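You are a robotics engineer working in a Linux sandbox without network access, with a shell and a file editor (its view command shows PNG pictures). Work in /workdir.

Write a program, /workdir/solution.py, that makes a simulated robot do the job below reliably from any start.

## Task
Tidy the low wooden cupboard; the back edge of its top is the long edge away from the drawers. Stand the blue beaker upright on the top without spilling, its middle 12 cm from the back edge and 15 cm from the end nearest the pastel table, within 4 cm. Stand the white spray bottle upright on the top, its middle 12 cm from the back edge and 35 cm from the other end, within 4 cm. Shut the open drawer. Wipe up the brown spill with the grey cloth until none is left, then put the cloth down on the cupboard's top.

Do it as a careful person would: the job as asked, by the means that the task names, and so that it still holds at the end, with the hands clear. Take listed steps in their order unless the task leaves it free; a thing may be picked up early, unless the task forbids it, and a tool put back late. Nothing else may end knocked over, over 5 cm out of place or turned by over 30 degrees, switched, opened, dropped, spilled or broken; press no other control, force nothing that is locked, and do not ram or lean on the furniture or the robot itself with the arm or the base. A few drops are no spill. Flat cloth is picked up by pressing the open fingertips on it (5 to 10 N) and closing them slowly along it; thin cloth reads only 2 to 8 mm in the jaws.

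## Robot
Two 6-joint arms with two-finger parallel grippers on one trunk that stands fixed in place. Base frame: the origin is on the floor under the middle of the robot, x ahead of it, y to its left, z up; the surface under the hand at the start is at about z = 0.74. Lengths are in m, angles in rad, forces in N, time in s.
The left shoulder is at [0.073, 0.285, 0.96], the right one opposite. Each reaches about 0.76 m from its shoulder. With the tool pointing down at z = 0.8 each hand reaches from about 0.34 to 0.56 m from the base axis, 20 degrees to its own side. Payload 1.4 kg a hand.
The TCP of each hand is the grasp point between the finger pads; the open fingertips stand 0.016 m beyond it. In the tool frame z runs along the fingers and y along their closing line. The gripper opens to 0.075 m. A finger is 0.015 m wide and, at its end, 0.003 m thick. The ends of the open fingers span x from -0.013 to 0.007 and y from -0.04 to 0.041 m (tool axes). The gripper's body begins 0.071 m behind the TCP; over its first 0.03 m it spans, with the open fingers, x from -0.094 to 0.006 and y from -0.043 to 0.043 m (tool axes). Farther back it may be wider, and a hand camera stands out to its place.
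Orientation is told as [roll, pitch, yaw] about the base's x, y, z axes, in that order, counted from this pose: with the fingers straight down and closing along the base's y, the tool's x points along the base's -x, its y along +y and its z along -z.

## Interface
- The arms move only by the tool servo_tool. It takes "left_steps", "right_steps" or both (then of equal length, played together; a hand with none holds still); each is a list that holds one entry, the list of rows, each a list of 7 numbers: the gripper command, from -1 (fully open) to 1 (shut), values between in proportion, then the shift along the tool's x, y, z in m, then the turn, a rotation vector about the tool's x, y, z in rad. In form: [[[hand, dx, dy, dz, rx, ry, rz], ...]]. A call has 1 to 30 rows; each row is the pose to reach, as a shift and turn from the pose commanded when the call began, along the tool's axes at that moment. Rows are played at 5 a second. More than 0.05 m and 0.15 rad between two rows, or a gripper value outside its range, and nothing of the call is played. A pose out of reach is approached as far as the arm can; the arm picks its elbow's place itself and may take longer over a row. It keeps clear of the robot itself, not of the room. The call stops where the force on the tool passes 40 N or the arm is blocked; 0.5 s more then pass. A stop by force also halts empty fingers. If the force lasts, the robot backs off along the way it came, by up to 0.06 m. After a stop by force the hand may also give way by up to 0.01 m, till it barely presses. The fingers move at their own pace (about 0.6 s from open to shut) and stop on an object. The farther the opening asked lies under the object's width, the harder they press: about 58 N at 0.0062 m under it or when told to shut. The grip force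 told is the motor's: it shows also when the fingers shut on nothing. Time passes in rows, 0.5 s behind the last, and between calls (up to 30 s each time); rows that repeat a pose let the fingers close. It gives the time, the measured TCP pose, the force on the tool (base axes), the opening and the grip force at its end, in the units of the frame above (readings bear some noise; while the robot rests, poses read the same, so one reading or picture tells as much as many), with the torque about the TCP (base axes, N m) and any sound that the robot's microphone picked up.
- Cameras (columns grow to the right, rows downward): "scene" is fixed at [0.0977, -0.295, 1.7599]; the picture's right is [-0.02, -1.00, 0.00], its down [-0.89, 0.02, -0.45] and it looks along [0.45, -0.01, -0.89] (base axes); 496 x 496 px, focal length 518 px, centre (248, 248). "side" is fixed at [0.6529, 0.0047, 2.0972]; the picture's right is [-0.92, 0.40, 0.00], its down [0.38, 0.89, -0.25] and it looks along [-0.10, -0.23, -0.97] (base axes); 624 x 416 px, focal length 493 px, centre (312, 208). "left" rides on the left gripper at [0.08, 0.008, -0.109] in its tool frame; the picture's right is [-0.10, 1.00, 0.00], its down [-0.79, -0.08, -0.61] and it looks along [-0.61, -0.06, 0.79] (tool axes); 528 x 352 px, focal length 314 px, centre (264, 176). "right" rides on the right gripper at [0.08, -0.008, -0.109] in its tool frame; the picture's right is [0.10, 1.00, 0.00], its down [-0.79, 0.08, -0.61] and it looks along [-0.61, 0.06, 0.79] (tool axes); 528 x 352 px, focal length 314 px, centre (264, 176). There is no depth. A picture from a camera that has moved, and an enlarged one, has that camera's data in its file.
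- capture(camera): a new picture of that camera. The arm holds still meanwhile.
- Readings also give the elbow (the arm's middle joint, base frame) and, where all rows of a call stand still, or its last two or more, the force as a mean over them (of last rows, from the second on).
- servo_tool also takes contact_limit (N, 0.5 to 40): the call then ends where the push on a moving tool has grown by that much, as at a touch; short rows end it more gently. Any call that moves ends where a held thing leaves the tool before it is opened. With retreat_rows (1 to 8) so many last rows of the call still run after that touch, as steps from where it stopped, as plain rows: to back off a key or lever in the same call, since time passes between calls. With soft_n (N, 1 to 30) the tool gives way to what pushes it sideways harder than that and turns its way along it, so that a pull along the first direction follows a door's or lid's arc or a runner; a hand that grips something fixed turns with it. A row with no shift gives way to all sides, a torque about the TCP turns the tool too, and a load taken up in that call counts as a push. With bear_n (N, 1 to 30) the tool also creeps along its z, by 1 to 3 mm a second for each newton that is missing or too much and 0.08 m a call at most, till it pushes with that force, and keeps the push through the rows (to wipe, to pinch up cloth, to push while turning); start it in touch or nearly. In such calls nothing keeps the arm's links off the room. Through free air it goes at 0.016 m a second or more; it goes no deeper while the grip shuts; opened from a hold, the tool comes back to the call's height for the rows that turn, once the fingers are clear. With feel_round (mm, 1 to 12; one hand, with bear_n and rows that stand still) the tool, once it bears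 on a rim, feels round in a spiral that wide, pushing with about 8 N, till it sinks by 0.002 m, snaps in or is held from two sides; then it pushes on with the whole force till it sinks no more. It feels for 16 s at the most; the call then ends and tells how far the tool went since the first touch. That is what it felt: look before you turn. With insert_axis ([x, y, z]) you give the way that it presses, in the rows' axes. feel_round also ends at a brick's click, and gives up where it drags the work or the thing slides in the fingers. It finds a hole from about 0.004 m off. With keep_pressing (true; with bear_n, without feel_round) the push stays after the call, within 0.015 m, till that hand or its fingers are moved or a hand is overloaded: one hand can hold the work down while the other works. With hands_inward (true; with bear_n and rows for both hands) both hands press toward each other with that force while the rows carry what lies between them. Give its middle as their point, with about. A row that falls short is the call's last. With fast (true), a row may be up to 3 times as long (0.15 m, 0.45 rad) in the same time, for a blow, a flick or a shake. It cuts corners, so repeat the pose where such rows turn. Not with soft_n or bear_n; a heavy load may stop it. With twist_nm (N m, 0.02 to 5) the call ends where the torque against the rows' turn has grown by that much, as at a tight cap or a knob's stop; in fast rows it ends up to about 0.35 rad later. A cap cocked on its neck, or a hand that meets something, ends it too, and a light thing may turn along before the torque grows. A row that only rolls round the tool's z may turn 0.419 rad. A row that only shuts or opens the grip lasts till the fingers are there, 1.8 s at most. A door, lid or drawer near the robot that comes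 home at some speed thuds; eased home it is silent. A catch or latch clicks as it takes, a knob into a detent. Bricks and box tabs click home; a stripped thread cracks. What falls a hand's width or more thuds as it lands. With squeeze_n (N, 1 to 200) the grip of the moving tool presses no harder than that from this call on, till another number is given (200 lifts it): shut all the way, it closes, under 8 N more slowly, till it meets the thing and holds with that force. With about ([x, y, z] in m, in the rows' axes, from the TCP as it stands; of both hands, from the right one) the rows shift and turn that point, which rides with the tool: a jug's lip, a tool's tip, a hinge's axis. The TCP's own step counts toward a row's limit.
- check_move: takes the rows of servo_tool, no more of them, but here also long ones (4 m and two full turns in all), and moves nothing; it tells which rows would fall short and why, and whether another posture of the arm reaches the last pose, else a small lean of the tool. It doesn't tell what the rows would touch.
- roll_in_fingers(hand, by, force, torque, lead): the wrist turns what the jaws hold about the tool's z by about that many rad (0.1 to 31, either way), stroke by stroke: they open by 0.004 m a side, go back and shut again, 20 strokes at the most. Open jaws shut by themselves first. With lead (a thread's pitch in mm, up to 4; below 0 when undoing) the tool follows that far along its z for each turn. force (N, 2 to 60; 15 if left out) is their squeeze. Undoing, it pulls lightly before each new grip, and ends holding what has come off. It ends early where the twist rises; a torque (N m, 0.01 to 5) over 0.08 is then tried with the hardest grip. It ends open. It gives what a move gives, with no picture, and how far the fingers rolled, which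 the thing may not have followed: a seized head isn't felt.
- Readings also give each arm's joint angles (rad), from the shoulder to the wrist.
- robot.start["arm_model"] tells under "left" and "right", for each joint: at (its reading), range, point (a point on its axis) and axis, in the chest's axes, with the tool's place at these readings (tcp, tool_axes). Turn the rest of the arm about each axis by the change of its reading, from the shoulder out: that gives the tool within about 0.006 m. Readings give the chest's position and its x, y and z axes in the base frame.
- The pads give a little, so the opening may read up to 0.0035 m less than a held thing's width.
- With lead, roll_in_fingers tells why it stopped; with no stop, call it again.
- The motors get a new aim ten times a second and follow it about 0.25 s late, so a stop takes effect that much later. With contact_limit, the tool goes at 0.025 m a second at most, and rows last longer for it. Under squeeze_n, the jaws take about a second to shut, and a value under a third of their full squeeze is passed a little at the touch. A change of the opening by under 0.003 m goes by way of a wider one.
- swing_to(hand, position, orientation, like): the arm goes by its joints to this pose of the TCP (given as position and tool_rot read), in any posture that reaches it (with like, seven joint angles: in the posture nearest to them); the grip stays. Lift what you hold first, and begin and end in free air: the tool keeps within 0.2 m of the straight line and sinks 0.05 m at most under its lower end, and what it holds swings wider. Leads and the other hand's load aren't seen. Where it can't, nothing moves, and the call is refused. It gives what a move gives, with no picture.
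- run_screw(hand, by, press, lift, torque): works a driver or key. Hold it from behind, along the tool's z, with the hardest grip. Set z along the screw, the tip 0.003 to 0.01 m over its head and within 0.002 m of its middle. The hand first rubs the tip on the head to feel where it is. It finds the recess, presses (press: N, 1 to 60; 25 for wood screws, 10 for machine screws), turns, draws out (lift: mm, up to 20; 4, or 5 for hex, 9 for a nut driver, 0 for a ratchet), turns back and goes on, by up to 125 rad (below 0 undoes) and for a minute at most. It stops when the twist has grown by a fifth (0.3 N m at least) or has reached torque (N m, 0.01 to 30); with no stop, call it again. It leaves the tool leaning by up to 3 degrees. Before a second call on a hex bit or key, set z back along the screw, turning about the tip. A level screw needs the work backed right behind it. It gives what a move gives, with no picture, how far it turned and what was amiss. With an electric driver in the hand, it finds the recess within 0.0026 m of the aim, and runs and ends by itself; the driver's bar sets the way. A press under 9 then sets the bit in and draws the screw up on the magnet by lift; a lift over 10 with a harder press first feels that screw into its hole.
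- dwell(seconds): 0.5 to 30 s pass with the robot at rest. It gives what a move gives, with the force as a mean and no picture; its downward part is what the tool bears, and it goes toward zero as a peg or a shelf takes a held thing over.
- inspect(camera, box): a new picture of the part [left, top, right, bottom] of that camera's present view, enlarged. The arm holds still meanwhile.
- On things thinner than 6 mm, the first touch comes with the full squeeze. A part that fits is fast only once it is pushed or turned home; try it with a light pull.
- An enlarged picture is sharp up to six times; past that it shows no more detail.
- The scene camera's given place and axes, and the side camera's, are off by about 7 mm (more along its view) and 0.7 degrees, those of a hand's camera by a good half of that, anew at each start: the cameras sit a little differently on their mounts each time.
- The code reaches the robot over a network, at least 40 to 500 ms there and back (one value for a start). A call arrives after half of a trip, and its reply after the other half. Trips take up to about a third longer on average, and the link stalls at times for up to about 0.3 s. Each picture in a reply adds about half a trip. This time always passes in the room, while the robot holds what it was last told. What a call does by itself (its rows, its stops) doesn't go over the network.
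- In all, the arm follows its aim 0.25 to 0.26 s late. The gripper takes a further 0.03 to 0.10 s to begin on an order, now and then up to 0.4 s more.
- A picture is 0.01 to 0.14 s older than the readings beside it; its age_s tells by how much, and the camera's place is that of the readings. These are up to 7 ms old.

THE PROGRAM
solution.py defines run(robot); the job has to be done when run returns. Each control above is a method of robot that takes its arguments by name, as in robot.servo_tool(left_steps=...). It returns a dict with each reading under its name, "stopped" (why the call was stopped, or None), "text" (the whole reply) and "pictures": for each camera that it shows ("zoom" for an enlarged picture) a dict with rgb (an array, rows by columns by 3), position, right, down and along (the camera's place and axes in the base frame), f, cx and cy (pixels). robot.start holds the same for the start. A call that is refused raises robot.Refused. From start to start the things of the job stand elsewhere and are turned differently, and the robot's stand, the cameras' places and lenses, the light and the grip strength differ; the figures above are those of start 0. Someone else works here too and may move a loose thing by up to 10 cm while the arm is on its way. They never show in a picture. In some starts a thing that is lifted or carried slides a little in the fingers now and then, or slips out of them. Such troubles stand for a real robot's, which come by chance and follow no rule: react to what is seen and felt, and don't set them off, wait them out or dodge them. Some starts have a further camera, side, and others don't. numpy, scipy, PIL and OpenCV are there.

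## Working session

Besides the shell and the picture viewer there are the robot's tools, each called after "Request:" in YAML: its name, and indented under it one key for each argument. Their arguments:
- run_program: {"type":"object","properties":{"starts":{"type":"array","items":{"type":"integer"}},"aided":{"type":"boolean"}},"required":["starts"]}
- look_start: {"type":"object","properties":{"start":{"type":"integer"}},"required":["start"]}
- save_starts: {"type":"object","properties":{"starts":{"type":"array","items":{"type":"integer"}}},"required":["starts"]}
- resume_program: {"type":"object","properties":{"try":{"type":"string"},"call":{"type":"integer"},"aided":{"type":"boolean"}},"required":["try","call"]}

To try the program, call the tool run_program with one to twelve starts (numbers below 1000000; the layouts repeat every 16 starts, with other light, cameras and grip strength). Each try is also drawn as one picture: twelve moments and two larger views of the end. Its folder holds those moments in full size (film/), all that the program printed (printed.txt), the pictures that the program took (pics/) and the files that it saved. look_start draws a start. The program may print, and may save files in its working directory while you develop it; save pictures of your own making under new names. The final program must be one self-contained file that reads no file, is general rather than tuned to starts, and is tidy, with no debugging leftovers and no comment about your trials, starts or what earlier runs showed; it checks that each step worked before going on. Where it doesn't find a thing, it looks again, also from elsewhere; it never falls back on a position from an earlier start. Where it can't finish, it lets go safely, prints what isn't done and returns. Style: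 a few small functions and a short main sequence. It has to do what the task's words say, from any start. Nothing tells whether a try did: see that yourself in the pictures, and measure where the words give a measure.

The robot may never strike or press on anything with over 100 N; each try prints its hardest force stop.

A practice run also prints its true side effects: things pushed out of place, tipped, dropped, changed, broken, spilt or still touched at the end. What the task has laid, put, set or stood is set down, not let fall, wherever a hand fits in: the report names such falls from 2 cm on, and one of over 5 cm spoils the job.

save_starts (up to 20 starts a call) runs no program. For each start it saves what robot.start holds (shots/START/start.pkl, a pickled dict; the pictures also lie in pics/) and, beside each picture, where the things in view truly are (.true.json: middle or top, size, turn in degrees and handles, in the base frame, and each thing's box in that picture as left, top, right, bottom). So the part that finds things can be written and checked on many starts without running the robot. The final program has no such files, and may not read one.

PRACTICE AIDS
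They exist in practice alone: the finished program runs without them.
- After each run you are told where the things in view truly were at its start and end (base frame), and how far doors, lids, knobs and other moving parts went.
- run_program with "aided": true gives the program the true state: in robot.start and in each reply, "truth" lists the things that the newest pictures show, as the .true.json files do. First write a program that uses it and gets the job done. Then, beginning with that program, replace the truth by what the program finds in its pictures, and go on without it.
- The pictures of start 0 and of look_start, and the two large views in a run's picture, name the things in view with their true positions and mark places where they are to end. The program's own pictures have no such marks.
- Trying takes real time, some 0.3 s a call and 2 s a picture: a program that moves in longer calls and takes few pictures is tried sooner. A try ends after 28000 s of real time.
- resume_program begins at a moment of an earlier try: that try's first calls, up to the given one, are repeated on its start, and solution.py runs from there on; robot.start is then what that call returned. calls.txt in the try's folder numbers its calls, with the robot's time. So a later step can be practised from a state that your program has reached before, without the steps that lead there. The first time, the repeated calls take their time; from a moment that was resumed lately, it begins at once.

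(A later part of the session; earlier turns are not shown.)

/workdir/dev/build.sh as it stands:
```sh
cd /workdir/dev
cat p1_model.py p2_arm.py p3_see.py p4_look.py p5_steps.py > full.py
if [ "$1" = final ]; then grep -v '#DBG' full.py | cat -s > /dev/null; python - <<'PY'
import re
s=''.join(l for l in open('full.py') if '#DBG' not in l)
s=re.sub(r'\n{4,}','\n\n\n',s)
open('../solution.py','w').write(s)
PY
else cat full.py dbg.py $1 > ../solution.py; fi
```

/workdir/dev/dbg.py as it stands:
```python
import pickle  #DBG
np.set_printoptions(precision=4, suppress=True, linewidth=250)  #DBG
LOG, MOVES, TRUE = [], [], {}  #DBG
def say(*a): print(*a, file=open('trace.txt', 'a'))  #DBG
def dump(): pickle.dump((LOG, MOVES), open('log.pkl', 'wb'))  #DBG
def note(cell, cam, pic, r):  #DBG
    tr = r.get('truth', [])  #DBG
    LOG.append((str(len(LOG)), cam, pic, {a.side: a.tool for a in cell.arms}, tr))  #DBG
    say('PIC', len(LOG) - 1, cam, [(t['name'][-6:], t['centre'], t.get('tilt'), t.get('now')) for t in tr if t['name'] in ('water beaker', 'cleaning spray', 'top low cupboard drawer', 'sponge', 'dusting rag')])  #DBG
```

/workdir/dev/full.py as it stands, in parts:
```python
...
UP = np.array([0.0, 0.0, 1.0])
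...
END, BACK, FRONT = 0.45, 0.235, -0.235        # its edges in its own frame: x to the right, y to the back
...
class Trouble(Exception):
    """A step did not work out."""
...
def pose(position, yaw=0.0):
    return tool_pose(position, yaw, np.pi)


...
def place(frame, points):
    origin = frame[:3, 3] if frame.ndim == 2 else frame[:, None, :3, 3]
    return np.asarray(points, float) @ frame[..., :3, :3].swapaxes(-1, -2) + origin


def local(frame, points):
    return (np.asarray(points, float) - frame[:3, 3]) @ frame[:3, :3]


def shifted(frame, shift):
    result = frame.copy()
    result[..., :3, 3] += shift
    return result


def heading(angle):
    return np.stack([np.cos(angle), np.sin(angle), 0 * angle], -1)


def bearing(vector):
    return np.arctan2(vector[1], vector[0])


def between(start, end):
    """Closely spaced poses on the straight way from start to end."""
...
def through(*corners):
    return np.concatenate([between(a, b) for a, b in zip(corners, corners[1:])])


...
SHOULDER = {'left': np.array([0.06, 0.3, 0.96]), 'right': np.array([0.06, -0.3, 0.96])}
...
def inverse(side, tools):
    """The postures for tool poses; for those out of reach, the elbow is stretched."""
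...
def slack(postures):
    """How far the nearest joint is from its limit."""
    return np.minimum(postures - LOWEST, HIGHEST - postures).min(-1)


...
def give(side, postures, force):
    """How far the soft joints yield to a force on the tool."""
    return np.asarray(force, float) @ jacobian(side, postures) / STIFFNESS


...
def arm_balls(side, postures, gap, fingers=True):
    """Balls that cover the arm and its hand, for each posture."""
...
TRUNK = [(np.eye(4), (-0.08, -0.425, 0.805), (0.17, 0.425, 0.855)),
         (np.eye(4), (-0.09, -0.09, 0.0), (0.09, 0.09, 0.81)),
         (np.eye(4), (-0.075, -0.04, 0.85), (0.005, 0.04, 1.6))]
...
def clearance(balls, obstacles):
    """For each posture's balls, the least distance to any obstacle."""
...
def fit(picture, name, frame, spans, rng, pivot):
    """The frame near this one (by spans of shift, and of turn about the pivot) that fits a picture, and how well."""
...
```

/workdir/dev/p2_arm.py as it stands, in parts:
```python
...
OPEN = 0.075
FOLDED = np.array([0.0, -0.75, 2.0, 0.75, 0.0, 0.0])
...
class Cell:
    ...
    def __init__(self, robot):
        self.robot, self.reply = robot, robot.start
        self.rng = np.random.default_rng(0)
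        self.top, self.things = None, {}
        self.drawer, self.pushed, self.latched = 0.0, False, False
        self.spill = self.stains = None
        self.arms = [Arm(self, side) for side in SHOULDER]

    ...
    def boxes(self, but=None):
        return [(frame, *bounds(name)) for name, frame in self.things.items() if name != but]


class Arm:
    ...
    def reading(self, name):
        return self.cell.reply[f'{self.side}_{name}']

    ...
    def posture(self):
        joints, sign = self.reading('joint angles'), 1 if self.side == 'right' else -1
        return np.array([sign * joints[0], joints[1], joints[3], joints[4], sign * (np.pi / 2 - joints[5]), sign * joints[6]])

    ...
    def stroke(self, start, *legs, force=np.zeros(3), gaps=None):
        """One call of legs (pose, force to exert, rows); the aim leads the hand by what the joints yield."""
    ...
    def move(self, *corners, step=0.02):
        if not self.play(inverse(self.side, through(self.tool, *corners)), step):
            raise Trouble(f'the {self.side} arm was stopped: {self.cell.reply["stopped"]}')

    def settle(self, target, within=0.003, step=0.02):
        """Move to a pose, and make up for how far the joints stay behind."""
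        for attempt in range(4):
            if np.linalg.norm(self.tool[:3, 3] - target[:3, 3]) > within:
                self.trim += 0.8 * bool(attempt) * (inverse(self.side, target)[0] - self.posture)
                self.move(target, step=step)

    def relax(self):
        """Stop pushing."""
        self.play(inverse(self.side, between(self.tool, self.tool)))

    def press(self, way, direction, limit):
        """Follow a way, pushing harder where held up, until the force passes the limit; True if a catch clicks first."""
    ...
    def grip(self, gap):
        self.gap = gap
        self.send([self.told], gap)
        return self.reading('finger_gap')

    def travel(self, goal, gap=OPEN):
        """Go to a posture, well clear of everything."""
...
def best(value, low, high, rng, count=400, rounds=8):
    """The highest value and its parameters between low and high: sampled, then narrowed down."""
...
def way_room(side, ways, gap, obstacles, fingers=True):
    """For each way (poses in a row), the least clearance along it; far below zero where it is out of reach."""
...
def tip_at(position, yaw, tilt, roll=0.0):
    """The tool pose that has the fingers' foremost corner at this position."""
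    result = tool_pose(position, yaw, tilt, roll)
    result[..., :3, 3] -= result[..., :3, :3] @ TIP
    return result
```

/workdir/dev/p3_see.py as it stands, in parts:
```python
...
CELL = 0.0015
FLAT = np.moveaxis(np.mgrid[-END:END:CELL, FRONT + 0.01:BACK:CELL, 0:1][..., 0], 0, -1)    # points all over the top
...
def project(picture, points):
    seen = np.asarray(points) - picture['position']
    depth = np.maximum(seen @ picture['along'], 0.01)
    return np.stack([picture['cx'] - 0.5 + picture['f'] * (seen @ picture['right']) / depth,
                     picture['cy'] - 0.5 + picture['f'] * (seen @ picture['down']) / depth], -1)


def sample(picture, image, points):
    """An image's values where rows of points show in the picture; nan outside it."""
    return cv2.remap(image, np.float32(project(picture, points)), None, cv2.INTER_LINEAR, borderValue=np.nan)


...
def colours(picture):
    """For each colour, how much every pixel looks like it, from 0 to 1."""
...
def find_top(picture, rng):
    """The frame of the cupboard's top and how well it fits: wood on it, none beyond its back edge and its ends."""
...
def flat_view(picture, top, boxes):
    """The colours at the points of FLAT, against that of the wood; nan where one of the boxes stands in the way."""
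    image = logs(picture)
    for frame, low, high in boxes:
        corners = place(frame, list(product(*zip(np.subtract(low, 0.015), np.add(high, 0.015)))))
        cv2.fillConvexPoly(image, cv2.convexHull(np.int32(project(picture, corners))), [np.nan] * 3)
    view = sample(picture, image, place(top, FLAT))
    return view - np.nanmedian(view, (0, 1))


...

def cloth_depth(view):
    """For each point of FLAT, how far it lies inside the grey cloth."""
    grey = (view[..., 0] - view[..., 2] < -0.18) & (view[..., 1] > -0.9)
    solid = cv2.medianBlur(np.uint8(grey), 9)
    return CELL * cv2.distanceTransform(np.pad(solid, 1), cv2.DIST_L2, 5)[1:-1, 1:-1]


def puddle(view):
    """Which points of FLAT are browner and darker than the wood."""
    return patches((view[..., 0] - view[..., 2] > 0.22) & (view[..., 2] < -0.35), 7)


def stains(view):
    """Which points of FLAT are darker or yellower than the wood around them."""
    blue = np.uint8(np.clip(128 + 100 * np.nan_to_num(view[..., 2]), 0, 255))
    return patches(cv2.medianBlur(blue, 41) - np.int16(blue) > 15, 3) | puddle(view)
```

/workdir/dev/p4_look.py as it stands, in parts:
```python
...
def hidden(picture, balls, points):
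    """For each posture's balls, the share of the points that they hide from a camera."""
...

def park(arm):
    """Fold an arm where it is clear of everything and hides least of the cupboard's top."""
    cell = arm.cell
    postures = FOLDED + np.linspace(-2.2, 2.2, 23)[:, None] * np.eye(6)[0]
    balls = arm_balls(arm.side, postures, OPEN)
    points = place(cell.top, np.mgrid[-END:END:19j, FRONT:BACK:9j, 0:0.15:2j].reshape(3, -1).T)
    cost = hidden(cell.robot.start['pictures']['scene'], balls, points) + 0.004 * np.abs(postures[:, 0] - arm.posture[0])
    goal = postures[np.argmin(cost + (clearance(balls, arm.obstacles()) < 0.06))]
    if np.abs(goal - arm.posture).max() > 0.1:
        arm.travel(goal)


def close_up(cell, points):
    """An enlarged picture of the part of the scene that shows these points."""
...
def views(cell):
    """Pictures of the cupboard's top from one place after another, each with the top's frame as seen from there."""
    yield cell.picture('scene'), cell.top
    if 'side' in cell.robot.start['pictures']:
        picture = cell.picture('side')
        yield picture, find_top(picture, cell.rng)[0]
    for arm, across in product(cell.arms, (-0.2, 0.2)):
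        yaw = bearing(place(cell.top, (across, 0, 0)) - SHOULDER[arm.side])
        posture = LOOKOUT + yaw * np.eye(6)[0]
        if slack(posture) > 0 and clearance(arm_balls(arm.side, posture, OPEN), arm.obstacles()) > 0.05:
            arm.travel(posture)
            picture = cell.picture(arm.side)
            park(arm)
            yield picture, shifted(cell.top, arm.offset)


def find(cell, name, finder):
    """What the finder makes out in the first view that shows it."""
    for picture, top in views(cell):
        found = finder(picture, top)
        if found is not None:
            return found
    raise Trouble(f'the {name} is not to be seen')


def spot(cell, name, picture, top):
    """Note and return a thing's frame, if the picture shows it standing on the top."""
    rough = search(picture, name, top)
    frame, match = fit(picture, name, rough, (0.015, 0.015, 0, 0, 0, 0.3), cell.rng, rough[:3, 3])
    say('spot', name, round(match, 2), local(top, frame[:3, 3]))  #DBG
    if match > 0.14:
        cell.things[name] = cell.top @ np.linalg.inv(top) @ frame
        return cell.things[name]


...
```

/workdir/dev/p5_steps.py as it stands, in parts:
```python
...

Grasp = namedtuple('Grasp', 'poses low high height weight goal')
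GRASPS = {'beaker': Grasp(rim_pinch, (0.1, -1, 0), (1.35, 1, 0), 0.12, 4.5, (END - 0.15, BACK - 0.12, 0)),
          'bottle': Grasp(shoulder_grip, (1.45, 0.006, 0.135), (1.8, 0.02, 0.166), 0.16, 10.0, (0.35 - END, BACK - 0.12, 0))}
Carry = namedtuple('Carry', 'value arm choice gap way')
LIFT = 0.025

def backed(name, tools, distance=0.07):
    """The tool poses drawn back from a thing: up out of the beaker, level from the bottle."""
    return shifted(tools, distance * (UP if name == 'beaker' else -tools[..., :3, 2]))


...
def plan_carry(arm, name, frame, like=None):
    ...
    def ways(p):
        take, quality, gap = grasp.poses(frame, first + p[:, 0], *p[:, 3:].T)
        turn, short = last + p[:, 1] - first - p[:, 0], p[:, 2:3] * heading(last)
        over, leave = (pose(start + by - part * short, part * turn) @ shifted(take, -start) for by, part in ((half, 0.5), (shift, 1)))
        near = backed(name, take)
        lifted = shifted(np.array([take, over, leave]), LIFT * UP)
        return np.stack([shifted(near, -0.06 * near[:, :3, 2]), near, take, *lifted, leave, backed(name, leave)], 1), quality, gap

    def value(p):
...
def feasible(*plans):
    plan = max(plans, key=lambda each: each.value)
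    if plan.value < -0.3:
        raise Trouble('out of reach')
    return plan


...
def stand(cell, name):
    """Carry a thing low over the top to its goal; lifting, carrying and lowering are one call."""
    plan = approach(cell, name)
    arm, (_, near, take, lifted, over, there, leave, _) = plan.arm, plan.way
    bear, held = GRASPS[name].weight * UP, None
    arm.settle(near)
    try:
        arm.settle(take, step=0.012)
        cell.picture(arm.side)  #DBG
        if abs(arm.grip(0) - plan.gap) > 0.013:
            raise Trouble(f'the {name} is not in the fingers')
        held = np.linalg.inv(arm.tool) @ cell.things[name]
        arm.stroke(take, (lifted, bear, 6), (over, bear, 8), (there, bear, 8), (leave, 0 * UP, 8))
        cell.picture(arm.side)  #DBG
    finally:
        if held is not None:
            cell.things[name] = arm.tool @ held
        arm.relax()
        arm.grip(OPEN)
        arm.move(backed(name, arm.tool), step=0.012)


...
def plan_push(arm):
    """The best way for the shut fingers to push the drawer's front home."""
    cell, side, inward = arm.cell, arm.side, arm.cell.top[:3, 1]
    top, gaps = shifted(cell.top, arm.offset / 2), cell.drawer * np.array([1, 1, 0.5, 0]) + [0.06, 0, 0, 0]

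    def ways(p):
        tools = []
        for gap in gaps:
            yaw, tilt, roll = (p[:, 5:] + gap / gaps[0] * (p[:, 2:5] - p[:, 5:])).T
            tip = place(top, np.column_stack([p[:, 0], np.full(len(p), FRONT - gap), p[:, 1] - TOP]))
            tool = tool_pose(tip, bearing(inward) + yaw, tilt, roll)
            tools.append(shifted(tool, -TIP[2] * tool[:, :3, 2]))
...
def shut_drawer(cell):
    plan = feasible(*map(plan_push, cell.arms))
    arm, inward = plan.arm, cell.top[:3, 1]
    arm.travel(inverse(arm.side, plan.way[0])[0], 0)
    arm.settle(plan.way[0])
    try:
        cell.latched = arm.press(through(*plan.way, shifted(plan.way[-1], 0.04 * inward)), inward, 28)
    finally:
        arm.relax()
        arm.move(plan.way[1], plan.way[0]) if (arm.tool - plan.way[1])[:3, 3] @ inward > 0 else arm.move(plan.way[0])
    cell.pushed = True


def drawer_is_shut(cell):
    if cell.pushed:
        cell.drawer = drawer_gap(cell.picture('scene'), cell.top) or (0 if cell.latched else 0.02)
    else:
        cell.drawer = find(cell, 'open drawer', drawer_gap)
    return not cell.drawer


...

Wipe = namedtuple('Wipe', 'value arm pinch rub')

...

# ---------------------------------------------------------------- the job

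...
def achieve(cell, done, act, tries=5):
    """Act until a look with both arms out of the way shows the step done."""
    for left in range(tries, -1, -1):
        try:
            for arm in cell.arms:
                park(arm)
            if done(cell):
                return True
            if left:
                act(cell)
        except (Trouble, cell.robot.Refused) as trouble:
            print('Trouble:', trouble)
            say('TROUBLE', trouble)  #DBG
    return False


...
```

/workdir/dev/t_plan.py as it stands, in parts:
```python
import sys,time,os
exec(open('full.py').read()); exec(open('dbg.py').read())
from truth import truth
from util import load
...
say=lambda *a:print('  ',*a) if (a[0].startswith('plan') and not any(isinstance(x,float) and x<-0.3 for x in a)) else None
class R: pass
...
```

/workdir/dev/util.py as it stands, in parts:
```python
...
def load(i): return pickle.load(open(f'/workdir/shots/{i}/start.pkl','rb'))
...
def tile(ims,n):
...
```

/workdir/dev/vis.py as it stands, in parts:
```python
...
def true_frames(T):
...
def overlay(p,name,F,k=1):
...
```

View /workdir/dev/v.png

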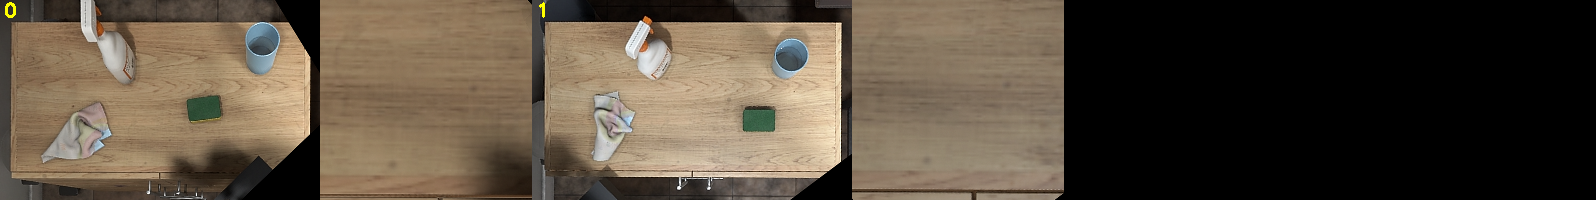

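```bash
cd /workdir/dev; grep -E "^cloth|^sight|plan beaker" ../runs/030_start1/trace.txt | cut -c1-170; cat > t_s.py <<'EOF'
exec(open('vis.py').read())
rng=np.random.default_rng(0); ims=[]
LOG=pickle.load(open('/workdir/runs/030_start1/log.pkl','rb'))[0]
F=true_frames({t['name']:t for t in LOG[0][4]})['beaker']; piv=F[:3,3]+0.12*UP
for k in (2,4,5):
  for rep in range(2):
    p=LOG[k][2]; F0=shifted(F,np.array([0.01,0.0,0.02]))
    G,m=fit(p,'beaker',F0,[.03,.03,.03,.12,.12,0],rng,F0[:3,3]+0.12*UP)
    d=place(G,local(F,piv))-piv; r=Rotation.from_matrix(G[:3,:3]@F[:3,:3].T).as_rotvec()
    print(k,round(m,3),(1000*d).round(),np.degrees(r).round(1))
  ims.append(overlay(p,'beaker',G))
cv2.imwrite('v.png',tile(ims,3))
EOF
python t_s.py
```

```text
plan beaker left 0.0163 [0.0054 0.2028 0.0065 1.2226 0.8944 0.    ] gap [0.014] room [0.0588] elbow [1.63 1.3  1.38 1.36 1.19 0.79 0.82 0.68]
plan beaker right -1.3309 [-0.0021  0.0003  0.      0.3262 -0.5343  0.    ] gap [0.014] room [-1.2] elbow [0.24 0.24 0.24 0.24 0.24 0.24 0.24 0.24]
sight beaker 0.73 [0.0008 0.009  0.0199] [ 3.1 -3.4 -1.5]
plan beaker left 0.0154 [0.0008 0.2043 0.0066 1.2472 0.9455 0.    ] gap [0.014] room [0.057] elbow [1.6  1.27 1.36 1.34 1.17 0.79 0.83 0.66]
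sight beaker 0.8 [-0.0244 -0.0003 -0.0009] [ 3.8 -6.1  2.3]
plan beaker left 0.0205 [-0.0008  0.1758  0.004   1.1062  0.6319  0.    ] gap [0.014] room [0.0666] elbow [1.56 1.28 1.39 1.36 1.19 0.81 0.86 0.65]
sight bottle 0.45 [ 0.0066 -0.0009  0.0034] [-1.1  2.9 -0.6]
sight bottle 0.47 [ 0.003   0.0041 -0.0002] [ 0.1  2.  -0.2]
cloth 0.1095 [-0.276 -0.078  0.   ]
cloth 0.029658144 [-0.264  -0.1425  0.    ]
cloth 0.04555349 [-0.261 -0.057  0.   ]
2 0.739 [-1.  4. 20.] [ 3.  -3.5 -0. ]
2 0.739 [-1.  4. 20.] [ 3.  -3.5 -0. ]
4 0.81 [-20.   3.  19.] [ 3.6 -5.1  0. ]
4 0.81 [-20.   4.  19.] [ 3.6 -5.2 -0. ]
5 0.6 [-0.  5. 16.] [3.2 0.3 0. ]
5 0.6 [-0.  5. 16.] [3.2 0.1 0. ]
```

View /workdir/dev/v.png

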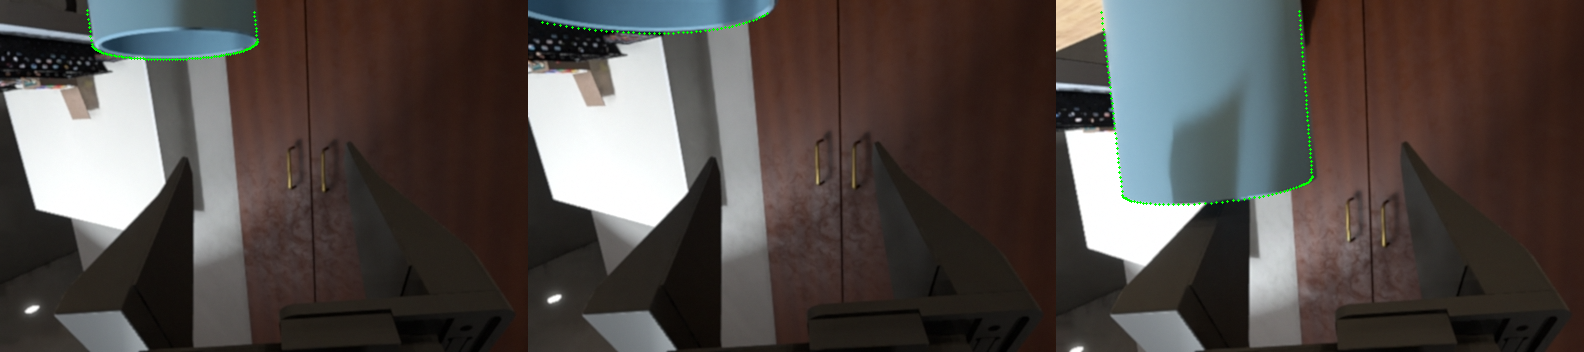

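```bash
cd /workdir/dev; python - <<'EOF'
def sub(f,*pairs):
    s=open(f).read()
    for a,b in zip(pairs[::2],pairs[1::2]):
        assert s.count(a)==1,(f,a,s.count(a))
        s=s.replace(a,b)
    open(f,'w').write(s)
open('ed.py','w').write('''def sub(f,*pairs):
    s=open(f).read()
    for a,b in zip(pairs[::2],pairs[1::2]):
        assert s.count(a)==1,(f,a,s.count(a))
        s=s.replace(a,b)
    open(f,'w').write(s)
''')
sub('p5_steps.py',
'''Grasp = namedtuple('Grasp', 'poses low high height weight goal')
GRASPS = {'beaker': Grasp(rim_pinch, (0.1, -1, 0), (1.35, 1, 0), 0.12, 4.5, (END - 0.15, BACK - 0.12, 0)),
          'bottle': Grasp(shoulder_grip, (1.45, 0.006, 0.135), (1.8, 0.02, 0.166), 0.16, 10.0, (0.35 - END, BACK - 0.12, 0))}
''','''# low and high bound what poses takes after the yaw; far, near and away are the hand's stand-offs (up, back).
Grasp = namedtuple('Grasp', 'poses low high height weight far near away goal')
GRASPS = {'beaker': Grasp(rim_pinch, low=(0.1, -1, 0), high=(1.35, 1, 0), height=0.12, weight=4.5,
                          far=(0.035, 0.11), near=(0.045, 0), away=(0.07, 0), goal=(END - 0.15, BACK - 0.12, 0)),
          'bottle': Grasp(shoulder_grip, low=(1.45, 0.006, 0.135), high=(1.8, 0.02, 0.166), height=0.16, weight=10.0,
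                          far=(0, 0.135), near=(0, 0.075), away=(0, 0.07), goal=(0.35 - END, BACK - 0.12, 0))}
''',
'''def backed(name, tools, distance=0.07):
    """The tool poses drawn back from a thing: up out of the beaker, level from the bottle."""
    return shifted(tools, distance * (UP if name == 'beaker' else -tools[..., :3, 2]))
''','''def backed(tools, up, back):
    return shifted(tools, up * UP - back * tools[..., :3, 2])
''',
'''        near = backed(name, take)
        lifted = shifted(np.array([take, over, leave]), LIFT * UP)
        return np.stack([shifted(near, -0.06 * near[:, :3, 2]), near, take, *lifted, leave, backed(name, leave)], 1), quality, gap
''','''        way = [backed(take, *grasp.far), backed(take, *grasp.near), take,
               *shifted(np.array([take, over, leave]), LIFT * UP), leave, backed(leave, *grasp.away)]
        return np.stack(way, 1), quality, gap
''',
"arm.move(backed(name, arm.tool), step=0.012)","arm.move(backed(arm.tool, *GRASPS[name].away), step=0.012)",
"top, gaps = shifted(cell.top, arm.offset / 2), cell.drawer * np.array([1, 1, 0.5, 0]) + [0.06, 0, 0, 0]",
"top = shifted(cell.top, arm.offset / 2 - 0.007 * cell.pushes * UP)\n    gaps = cell.drawer * np.array([1, 1, 0.5, 0]) + [0.06, 0, 0, 0]",
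'''    try:
        cell.latched = arm.press(through(*plan.way, shifted(plan.way[-1], 0.04 * inward)), inward, 28)
    finally:
        arm.relax()
        arm.move(plan.way[1], plan.way[0]) if (arm.tool - plan.way[1])[:3, 3] @ inward > 0 else arm.move(plan.way[0])
    cell.pushed = True
''','''    cell.pushes += 1
    cell.latched = arm.press(through(*plan.way, shifted(plan.way[-1], 0.04 * inward)), inward, 28)
    arm.relax()
    arm.move(*[tool for tool in plan.way[:0:-1] if (arm.tool - tool)[:3, 3] @ inward > 0.01], plan.way[0])
''',
"if cell.pushed:","if cell.pushes:")
s=open('p5_steps.py').read()
a=s.index("Wipe = namedtuple"); b=s.index("# ---------------------------------------------------------------- the job")
s=s[:a]+'''Wipe = namedtuple('Wipe', 'value arm pinch rest rub')


def see_cloth(cell, picture, top):
    """How far each point of FLAT lies inside the cloth, if the picture shows it."""
    depth = cloth_depth(open_view(cell, picture, top))
    say('cloth', depth.max(), FLAT[np.unravel_index(depth.argmax(), depth.shape)])  #DBG
    if depth.max() > 0.025:
        return depth


def see_spill(cell, picture, top):
    """Which points of FLAT the spill covers, if the picture shows it."""
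    count, labels, sizes, _ = cv2.connectedComponentsWithStats(np.uint8(puddle(open_view(cell, picture, top))))
    if count > 1:
        return labels == 1 + sizes[1:, cv2.CC_STAT_AREA].argmax()


def plan_wipe(arm, middle, radius, corners):
    """The best tool poses to pinch the cloth near its middle, to put it back, and to rub between the corners."""
    cell, side, obstacles = arm.cell, arm.side, arm.obstacles()
    spots, corners = (place(cell.top, points) + arm.offset for points in ([middle, cell.cloth_place], corners))

    def ways(p):
        holds = [tip_at(at + p[:, :1] * heading(p[:, 1]), bearing(at - SHOULDER[side]) + p[:, 2], p[:, 3]) for at in spots]
        rubs = [tip_at(corner, bearing(corners.mean(0) - SHOULDER[side]) + p[:, 4], p[:, 5]) for corner in corners]
        return np.stack(holds + rubs, 1)

    def value(p):
        way = ways(p)
        room = way_room(side, np.concatenate([shifted(way[:, :2], 0.07 * UP), shifted(way, 0.02 * UP)], 1), OPEN, obstacles)
        postures = inverse(side, way)
        flaws = (0.05 * np.maximum(0.9 - postures[:, 2], 0) ** 2
                 + 0.3 * np.maximum(0.03 - slack(postures + give(side, postures, -9 * UP)), 0))
        return (np.minimum(room, 0.015) - flaws.reshape(len(p), -1).max(1)
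                - 0.01 * ((p[:, 2:] - (0, 0.15, 0, 0.15)) ** 2).sum(1) - p[:, 0] ** 2)

    worth, choice = best(value, (0, -4, -1, 0, -1, 0), (max(radius - 0.055, 0), 4, 1, 1.1, 1, 1), cell.rng, 250)
    say('plan wipe', side, round(worth, 4), choice)  #DBG
    return Wipe(worth, arm, *ways(choice[None])[0, :3])


def touch_down(arm, tool, force):
    """Go down onto the top near this pose and press on it; the pose reached."""
    arm.settle(shifted(tool, 0.035 * UP), 0.006)
    arm.press(between(shifted(tool, 0.035 * UP), shifted(tool, -0.05 * UP)), -UP, force)
    return shifted(tool, (arm.tool - tool)[2, 3] * UP)


def pinch_cloth(arm, tool):
    """Press the open fingertips on the cloth and close them slowly along it; the pose in which they did."""
    tool = touch_down(arm, tool, 3)
    arm.stroke(tool, (tool, -8 * UP, 4), (tool, -8 * UP, 22), (tool, 0 * UP, 3), force=-4 * UP,
               gaps=np.interp(np.arange(29), (6, 22), (OPEN, 0)))
    arm.grip(0)
    return tool


def check_cloth(arm):
    if arm.reading('finger_gap') < 0.0015:
        raise Trouble('the cloth is not in the fingers')


def raster(corners):
    """Points that zigzag over the rectangle of these corners, first one way and then the other."""
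    points = []
    for first, second, third, fourth in (corners, corners[[2, 1, 0, 3]]):
        lanes = int(np.linalg.norm(fourth - first) / 0.03) + 2
        for lane, ends in enumerate(zip(np.linspace(first, fourth, lanes), np.linspace(second, third, lanes))):
            points += ends[::-1] if lane % 2 else ends
    return np.array(points)


def reach_cloth(cell, corners):
    """Bring the better hand over the cloth; the plan from there on."""
    depth = find(cell, 'cloth', partial(see_cloth, cell))
    middle = FLAT[depth > 0.9 * depth.max()].mean(0)
    if cell.cloth_place is None:
        away = middle - corners.mean(0)
        cell.cloth_place = np.clip(corners.mean(0) + away * max(0.26 / np.linalg.norm(away), 1),
                                   (0.15 - END, FRONT + 0.14, 0), (END - 0.15, BACK - 0.14, 0))
    plan = feasible(*(plan_wipe(arm, middle, depth.max(), corners) for arm in cell.arms))
    plan.arm.travel(inverse(plan.arm.side, shifted(plan.pinch, 0.07 * UP))[0])
    picture = cell.picture('scene')
    bare = sample(picture, colours(picture)['wood'], place(cell.top, FLAT[depth > 0.02])[:, None][::4]) > 0.7
    say('bare', bare.mean())  #DBG
    if bare.mean() > 0.1:
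        raise Trouble('the cloth has been moved')
    return plan


def wipe(cell):
    """Rub the cloth over all that is left of the spill, and put it back."""
    (left, front, _), (right, back, _) = cell.stains.min(0) - 0.02, cell.stains.max(0) + 0.02
    corners = np.array([(left, front, 0), (right, front, 0), (right, back, 0), (left, back, 0)])
    plan = reach_cloth(cell, corners)
    arm, high = plan.arm, 0.05 * UP
    try:
        level = (pinch_cloth(arm, plan.pinch) - plan.pinch)[2, 3] * UP
        check_cloth(arm)
        arm.move(shifted(arm.tool, high), shifted(plan.rub, level + high))
        rub = touch_down(arm, shifted(plan.rub, level), 0)
        for point in raster(corners)[1:]:
            check_cloth(arm)
            arm.rub(shifted(rub, cell.top[:3, :3] @ (point - corners[0])), 5)
        arm.move(shifted(arm.tool, high), shifted(plan.rest, level + high))
        arm.settle(shifted(plan.rest, level + 0.012 * UP), 0.006, 0.01)
    finally:
        arm.relax()
        arm.grip(OPEN)
        arm.move(shifted(arm.tool, 0.07 * UP))


def is_clean(cell):
    """Whether bare wood shows where the spill was, and the cloth lies on the top."""
    if cell.spill is None:
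        cell.spill = find(cell, 'spill', partial(see_spill, cell))
        cell.stains = FLAT[cell.spill]
        return False
    view = flat_view(close_up(cell, place(cell.top, FLAT[grown(cell.spill, 0.09)])), cell.top, [])
    cell.stains = FLAT[stains(view) & grown(cell.spill, 0.015) | (cloth_depth(view) > 0) & cell.spill]
    say('stains', len(cell.stains), cell.stains.mean(0) if len(cell.stains) else '')  #DBG
    return not len(cell.stains) and find(cell, 'cloth', partial(see_cloth, cell)).any()


'''+s[b:]
s=s.replace('''            for arm in cell.arms:
                park(arm)
            if done''','''            park(cell)
            if done''')
open('p5_steps.py','w').write(s)
sub('p2_arm.py',"self.drawer, self.pushed, self.latched = 0.0, False, False","self.drawer, self.pushes, self.latched = 0.0, 0, False","self.spill = self.stains = None","self.spill = self.stains = self.cloth_place = None")
sub('p3_see.py','''        cv2.fillConvexPoly(image, cv2.convexHull(np.int32(project(picture, corners))), [np.nan] * 3)
''','''        if ((corners - picture['position']) @ picture['along']).min() > 0.03:
            cv2.fillConvexPoly(image, cv2.convexHull(np.int32(project(picture, corners))), [np.nan] * 3)
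''','''def cloth_depth''','''def grown(mask, margin):
    return cv2.dilate(np.uint8(mask), np.ones((2 * round(margin / CELL) + 1,) * 2)) > 0


def cloth_depth''',
"    solid = cv2.medianBlur(np.uint8(grey), 9)\n","    solid = cv2.morphologyEx(cv2.medianBlur(np.uint8(grey), 7), cv2.MORPH_CLOSE, np.ones((17, 17)))\n")
sub('p4_look.py','''def park(arm):
    """Fold an arm where it is clear of everything and hides least of the cupboard's top."""
    cell = arm.cell
    postures = FOLDED + np.linspace(-2.2, 2.2, 23)[:, None] * np.eye(6)[0]
    balls = arm_balls(arm.side, postures, OPEN)
    points = place(cell.top, np.mgrid[-END:END:19j, FRONT:BACK:9j, 0:0.15:2j].reshape(3, -1).T)
    cost = hidden(cell.robot.start['pictures']['scene'], balls, points) + 0.004 * np.abs(postures[:, 0] - arm.posture[0])
    goal = postures[np.argmin(cost + (clearance(balls, arm.obstacles()) < 0.06))]
    if np.abs(goal - arm.posture).max() > 0.1:
        arm.travel(goal)
''','''def park(cell):
    """Fold the arms where they are clear of everything and hide least of the cupboard's top."""
    postures = FOLDED + np.linspace(-2.2, 2.2, 23)[:, None] * np.eye(6)[0]
    points = place(cell.top, np.mgrid[-END:END:19j, FRONT:BACK:9j, 0:0.15:2j].reshape(3, -1).T)
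    for arm in cell.arms:
        if np.abs(arm.posture - FOLDED)[1:].max() > 0.2:
            balls = arm_balls(arm.side, postures, OPEN)
            cost = hidden(cell.robot.start['pictures']['scene'], balls, points) + 0.004 * np.abs(postures[:, 0] - arm.posture[0])
            arm.travel(postures[np.argmin(cost + (clearance(balls, arm.obstacles()) < 0.06))])
''','''            picture = cell.picture(arm.side)
            park(arm)
            yield picture, shifted(cell.top, arm.offset)
''','''            yield cell.picture(arm.side), shifted(cell.top, arm.offset)
''','''        found = finder(picture, top)
''','''        found = finder(picture, top)
        park(cell)
''','''def spot(''','''def open_view(cell, picture, top):
    """The colours over the top, but for where the robot or a thing stands in the way."""
    balls = np.vstack([arm_balls(arm.side, arm.posture, OPEN)[0] for arm in cell.arms])
    arms = [(pose(ball[:3]), [-0.7 * ball[3]] * 3, [0.7 * ball[3]] * 3) for ball in balls]
    return flat_view(picture, top, cell.boxes() + TRUNK[:1] + arms)


def spot(''')
EOF
bash build.sh; export OMP_NUM_THREADS=1 OPENBLAS_NUM_THREADS=1; (python t_plan.py beaker 0 1 7 8 > a.txt 2>&1 &  python t_plan.py beaker 10 12 4 9 > b.txt 2>&1; wait); cat a.txt b.txt | grep plan
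cat > t_c.py <<'EOF'
exec(open('vis.py').read())
rng=np.random.default_rng(0); ims=[]
for f in ('030_start0','030_start1','024_start1','024_start2','024_start4'):
    LOG=pickle.load(open(f'/workdir/runs/{f}/log.pkl','rb'))[0]
    sc=[l[2] for l in LOG if l[1]=='scene']; z=[l[2] for l in LOG if l[1]=='zoom']
    top=find_top(sc[1],rng)[0]; spill=puddle(flat_view(sc[1],top,[]))&(np.hypot(FLAT[...,0]+.02,FLAT[...,1]+.13)<0.08)
    v=flat_view(sc[-1] if f<'025' and 0 else (z[-1] if f<'025' else sc[-1]),top,TRUNK[:1]); d=cloth_depth(v); d[300:]=0
    v2=flat_view(z[-1],top,[]); st=stains(v2)&grown(spill,0.015); print(f,d.max(),st.sum())
    for v,m in ((v,(d>0)&(d<0.003)),(v2,st)):
        im=np.uint8(np.clip(np.exp(np.nan_to_num(v,nan=-9))*[150,125,100],0,255))[:,:,::-1].copy(); im[m]=(255,0,0); ims.append(np.ascontiguousarray(np.rot90(im[:380,:210])))
cv2.imwrite('v.png',tile(ims,4))
EOF
python t_c.py
```

```text
   plan beaker right 0.03 [-0.001 -0.001  0.     0.45   0.381  0.   ] gap [0.014] room [0.107] elbow [1.25 1.29 1.41 1.35 1.45 1.51 1.57 1.38]
   plan beaker left 0.0152 [-0.    -0.208  0.007  1.247 -0.818  0.   ] gap [0.014] room [0.034] elbow [1.92 1.33 1.37 1.35 1.18 0.79 0.81 0.68]
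   plan beaker left 0.0152 [-0.004  0.212  0.007  1.25   0.34   0.   ] gap [0.014] room [0.05] elbow [1.63 0.83 0.88 0.86 0.87 0.79 0.81 0.69]
   plan beaker right 0.0299 [0.023 0.004 0.    0.512 0.533 0.   ] gap [0.014] room [0.094] elbow [0.88 0.75 0.94 0.85 1.15 1.3  1.36 1.15]
   plan beaker right 0.0281 [0.097 0.007 0.    0.748 0.714 0.   ] gap [0.014] room [0.067] elbow [1.19 0.76 0.91 0.84 1.42 1.63 1.67 1.52]
   plan beaker right 0.0299 [0.028 0.006 0.    0.525 1.    0.   ] gap [0.014] room [0.108] elbow [0.9  0.75 0.94 0.85 1.17 1.28 1.34 1.13]
   plan beaker right 0.03 [ 0.001  0.     0.     0.451 -1.     0.   ] gap [0.014] room [0.077] elbow [1.83 1.96 2.07 2.01 2.14 2.18 2.24 2.05]
   plan beaker left 0.0155 [-0.003 -0.206  0.007  1.243 -0.698  0.   ] gap [0.014] room [0.036] elbow [1.97 1.41 1.45 1.43 1.19 0.79 0.81 0.68]
030_start0 0.06322559 0
030_start1 0.04529535 0
024_start1 0.22828375 713
024_start2 0.066811636 0
024_start4 0.06388605 959
```

View /workdir/dev/v.png

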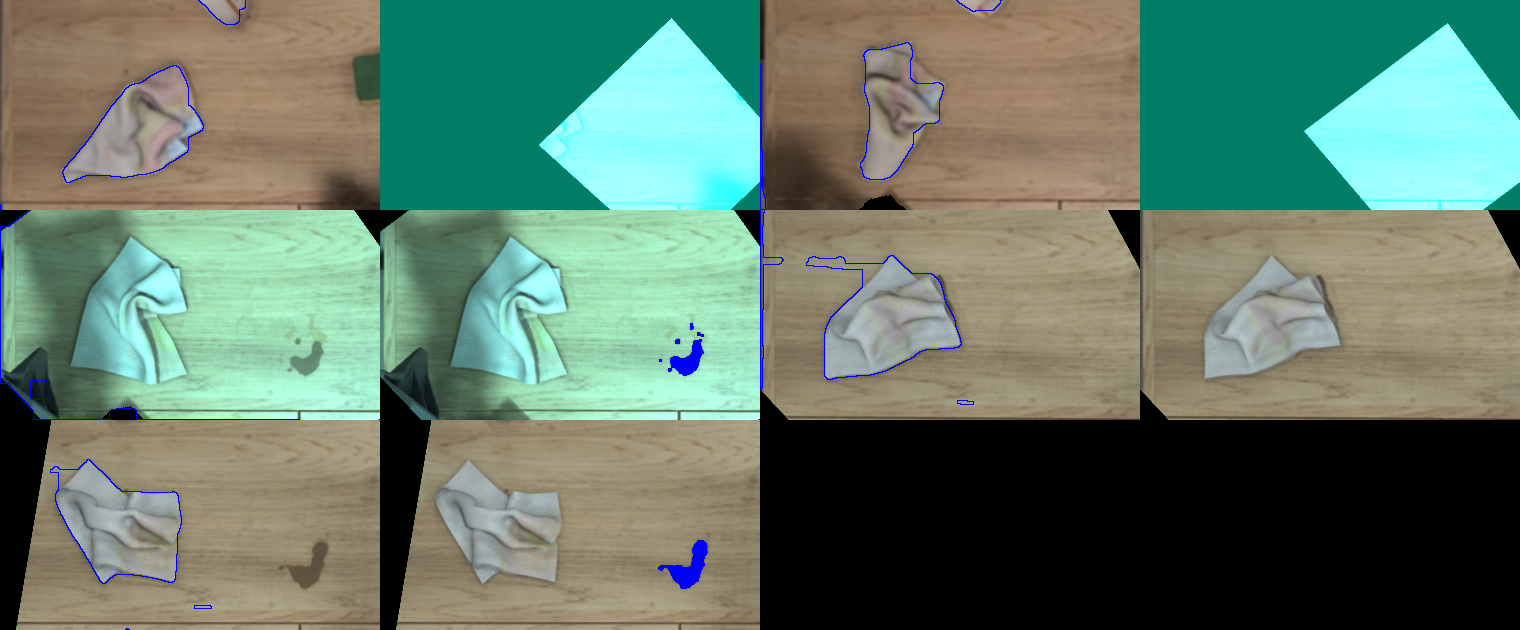

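```bash
cd /workdir/dev; sed -i 's/borderValue=np.nan)/borderValue=[np.nan] * 3)/' p3_see.py; bash build.sh; python t_c.py
```

```text
030_start0 0.06322559 0
030_start1 0.04529535 0
024_start1 0.05004419 713
024_start2 0.06471164 0
024_start4 0.051239543 958
```

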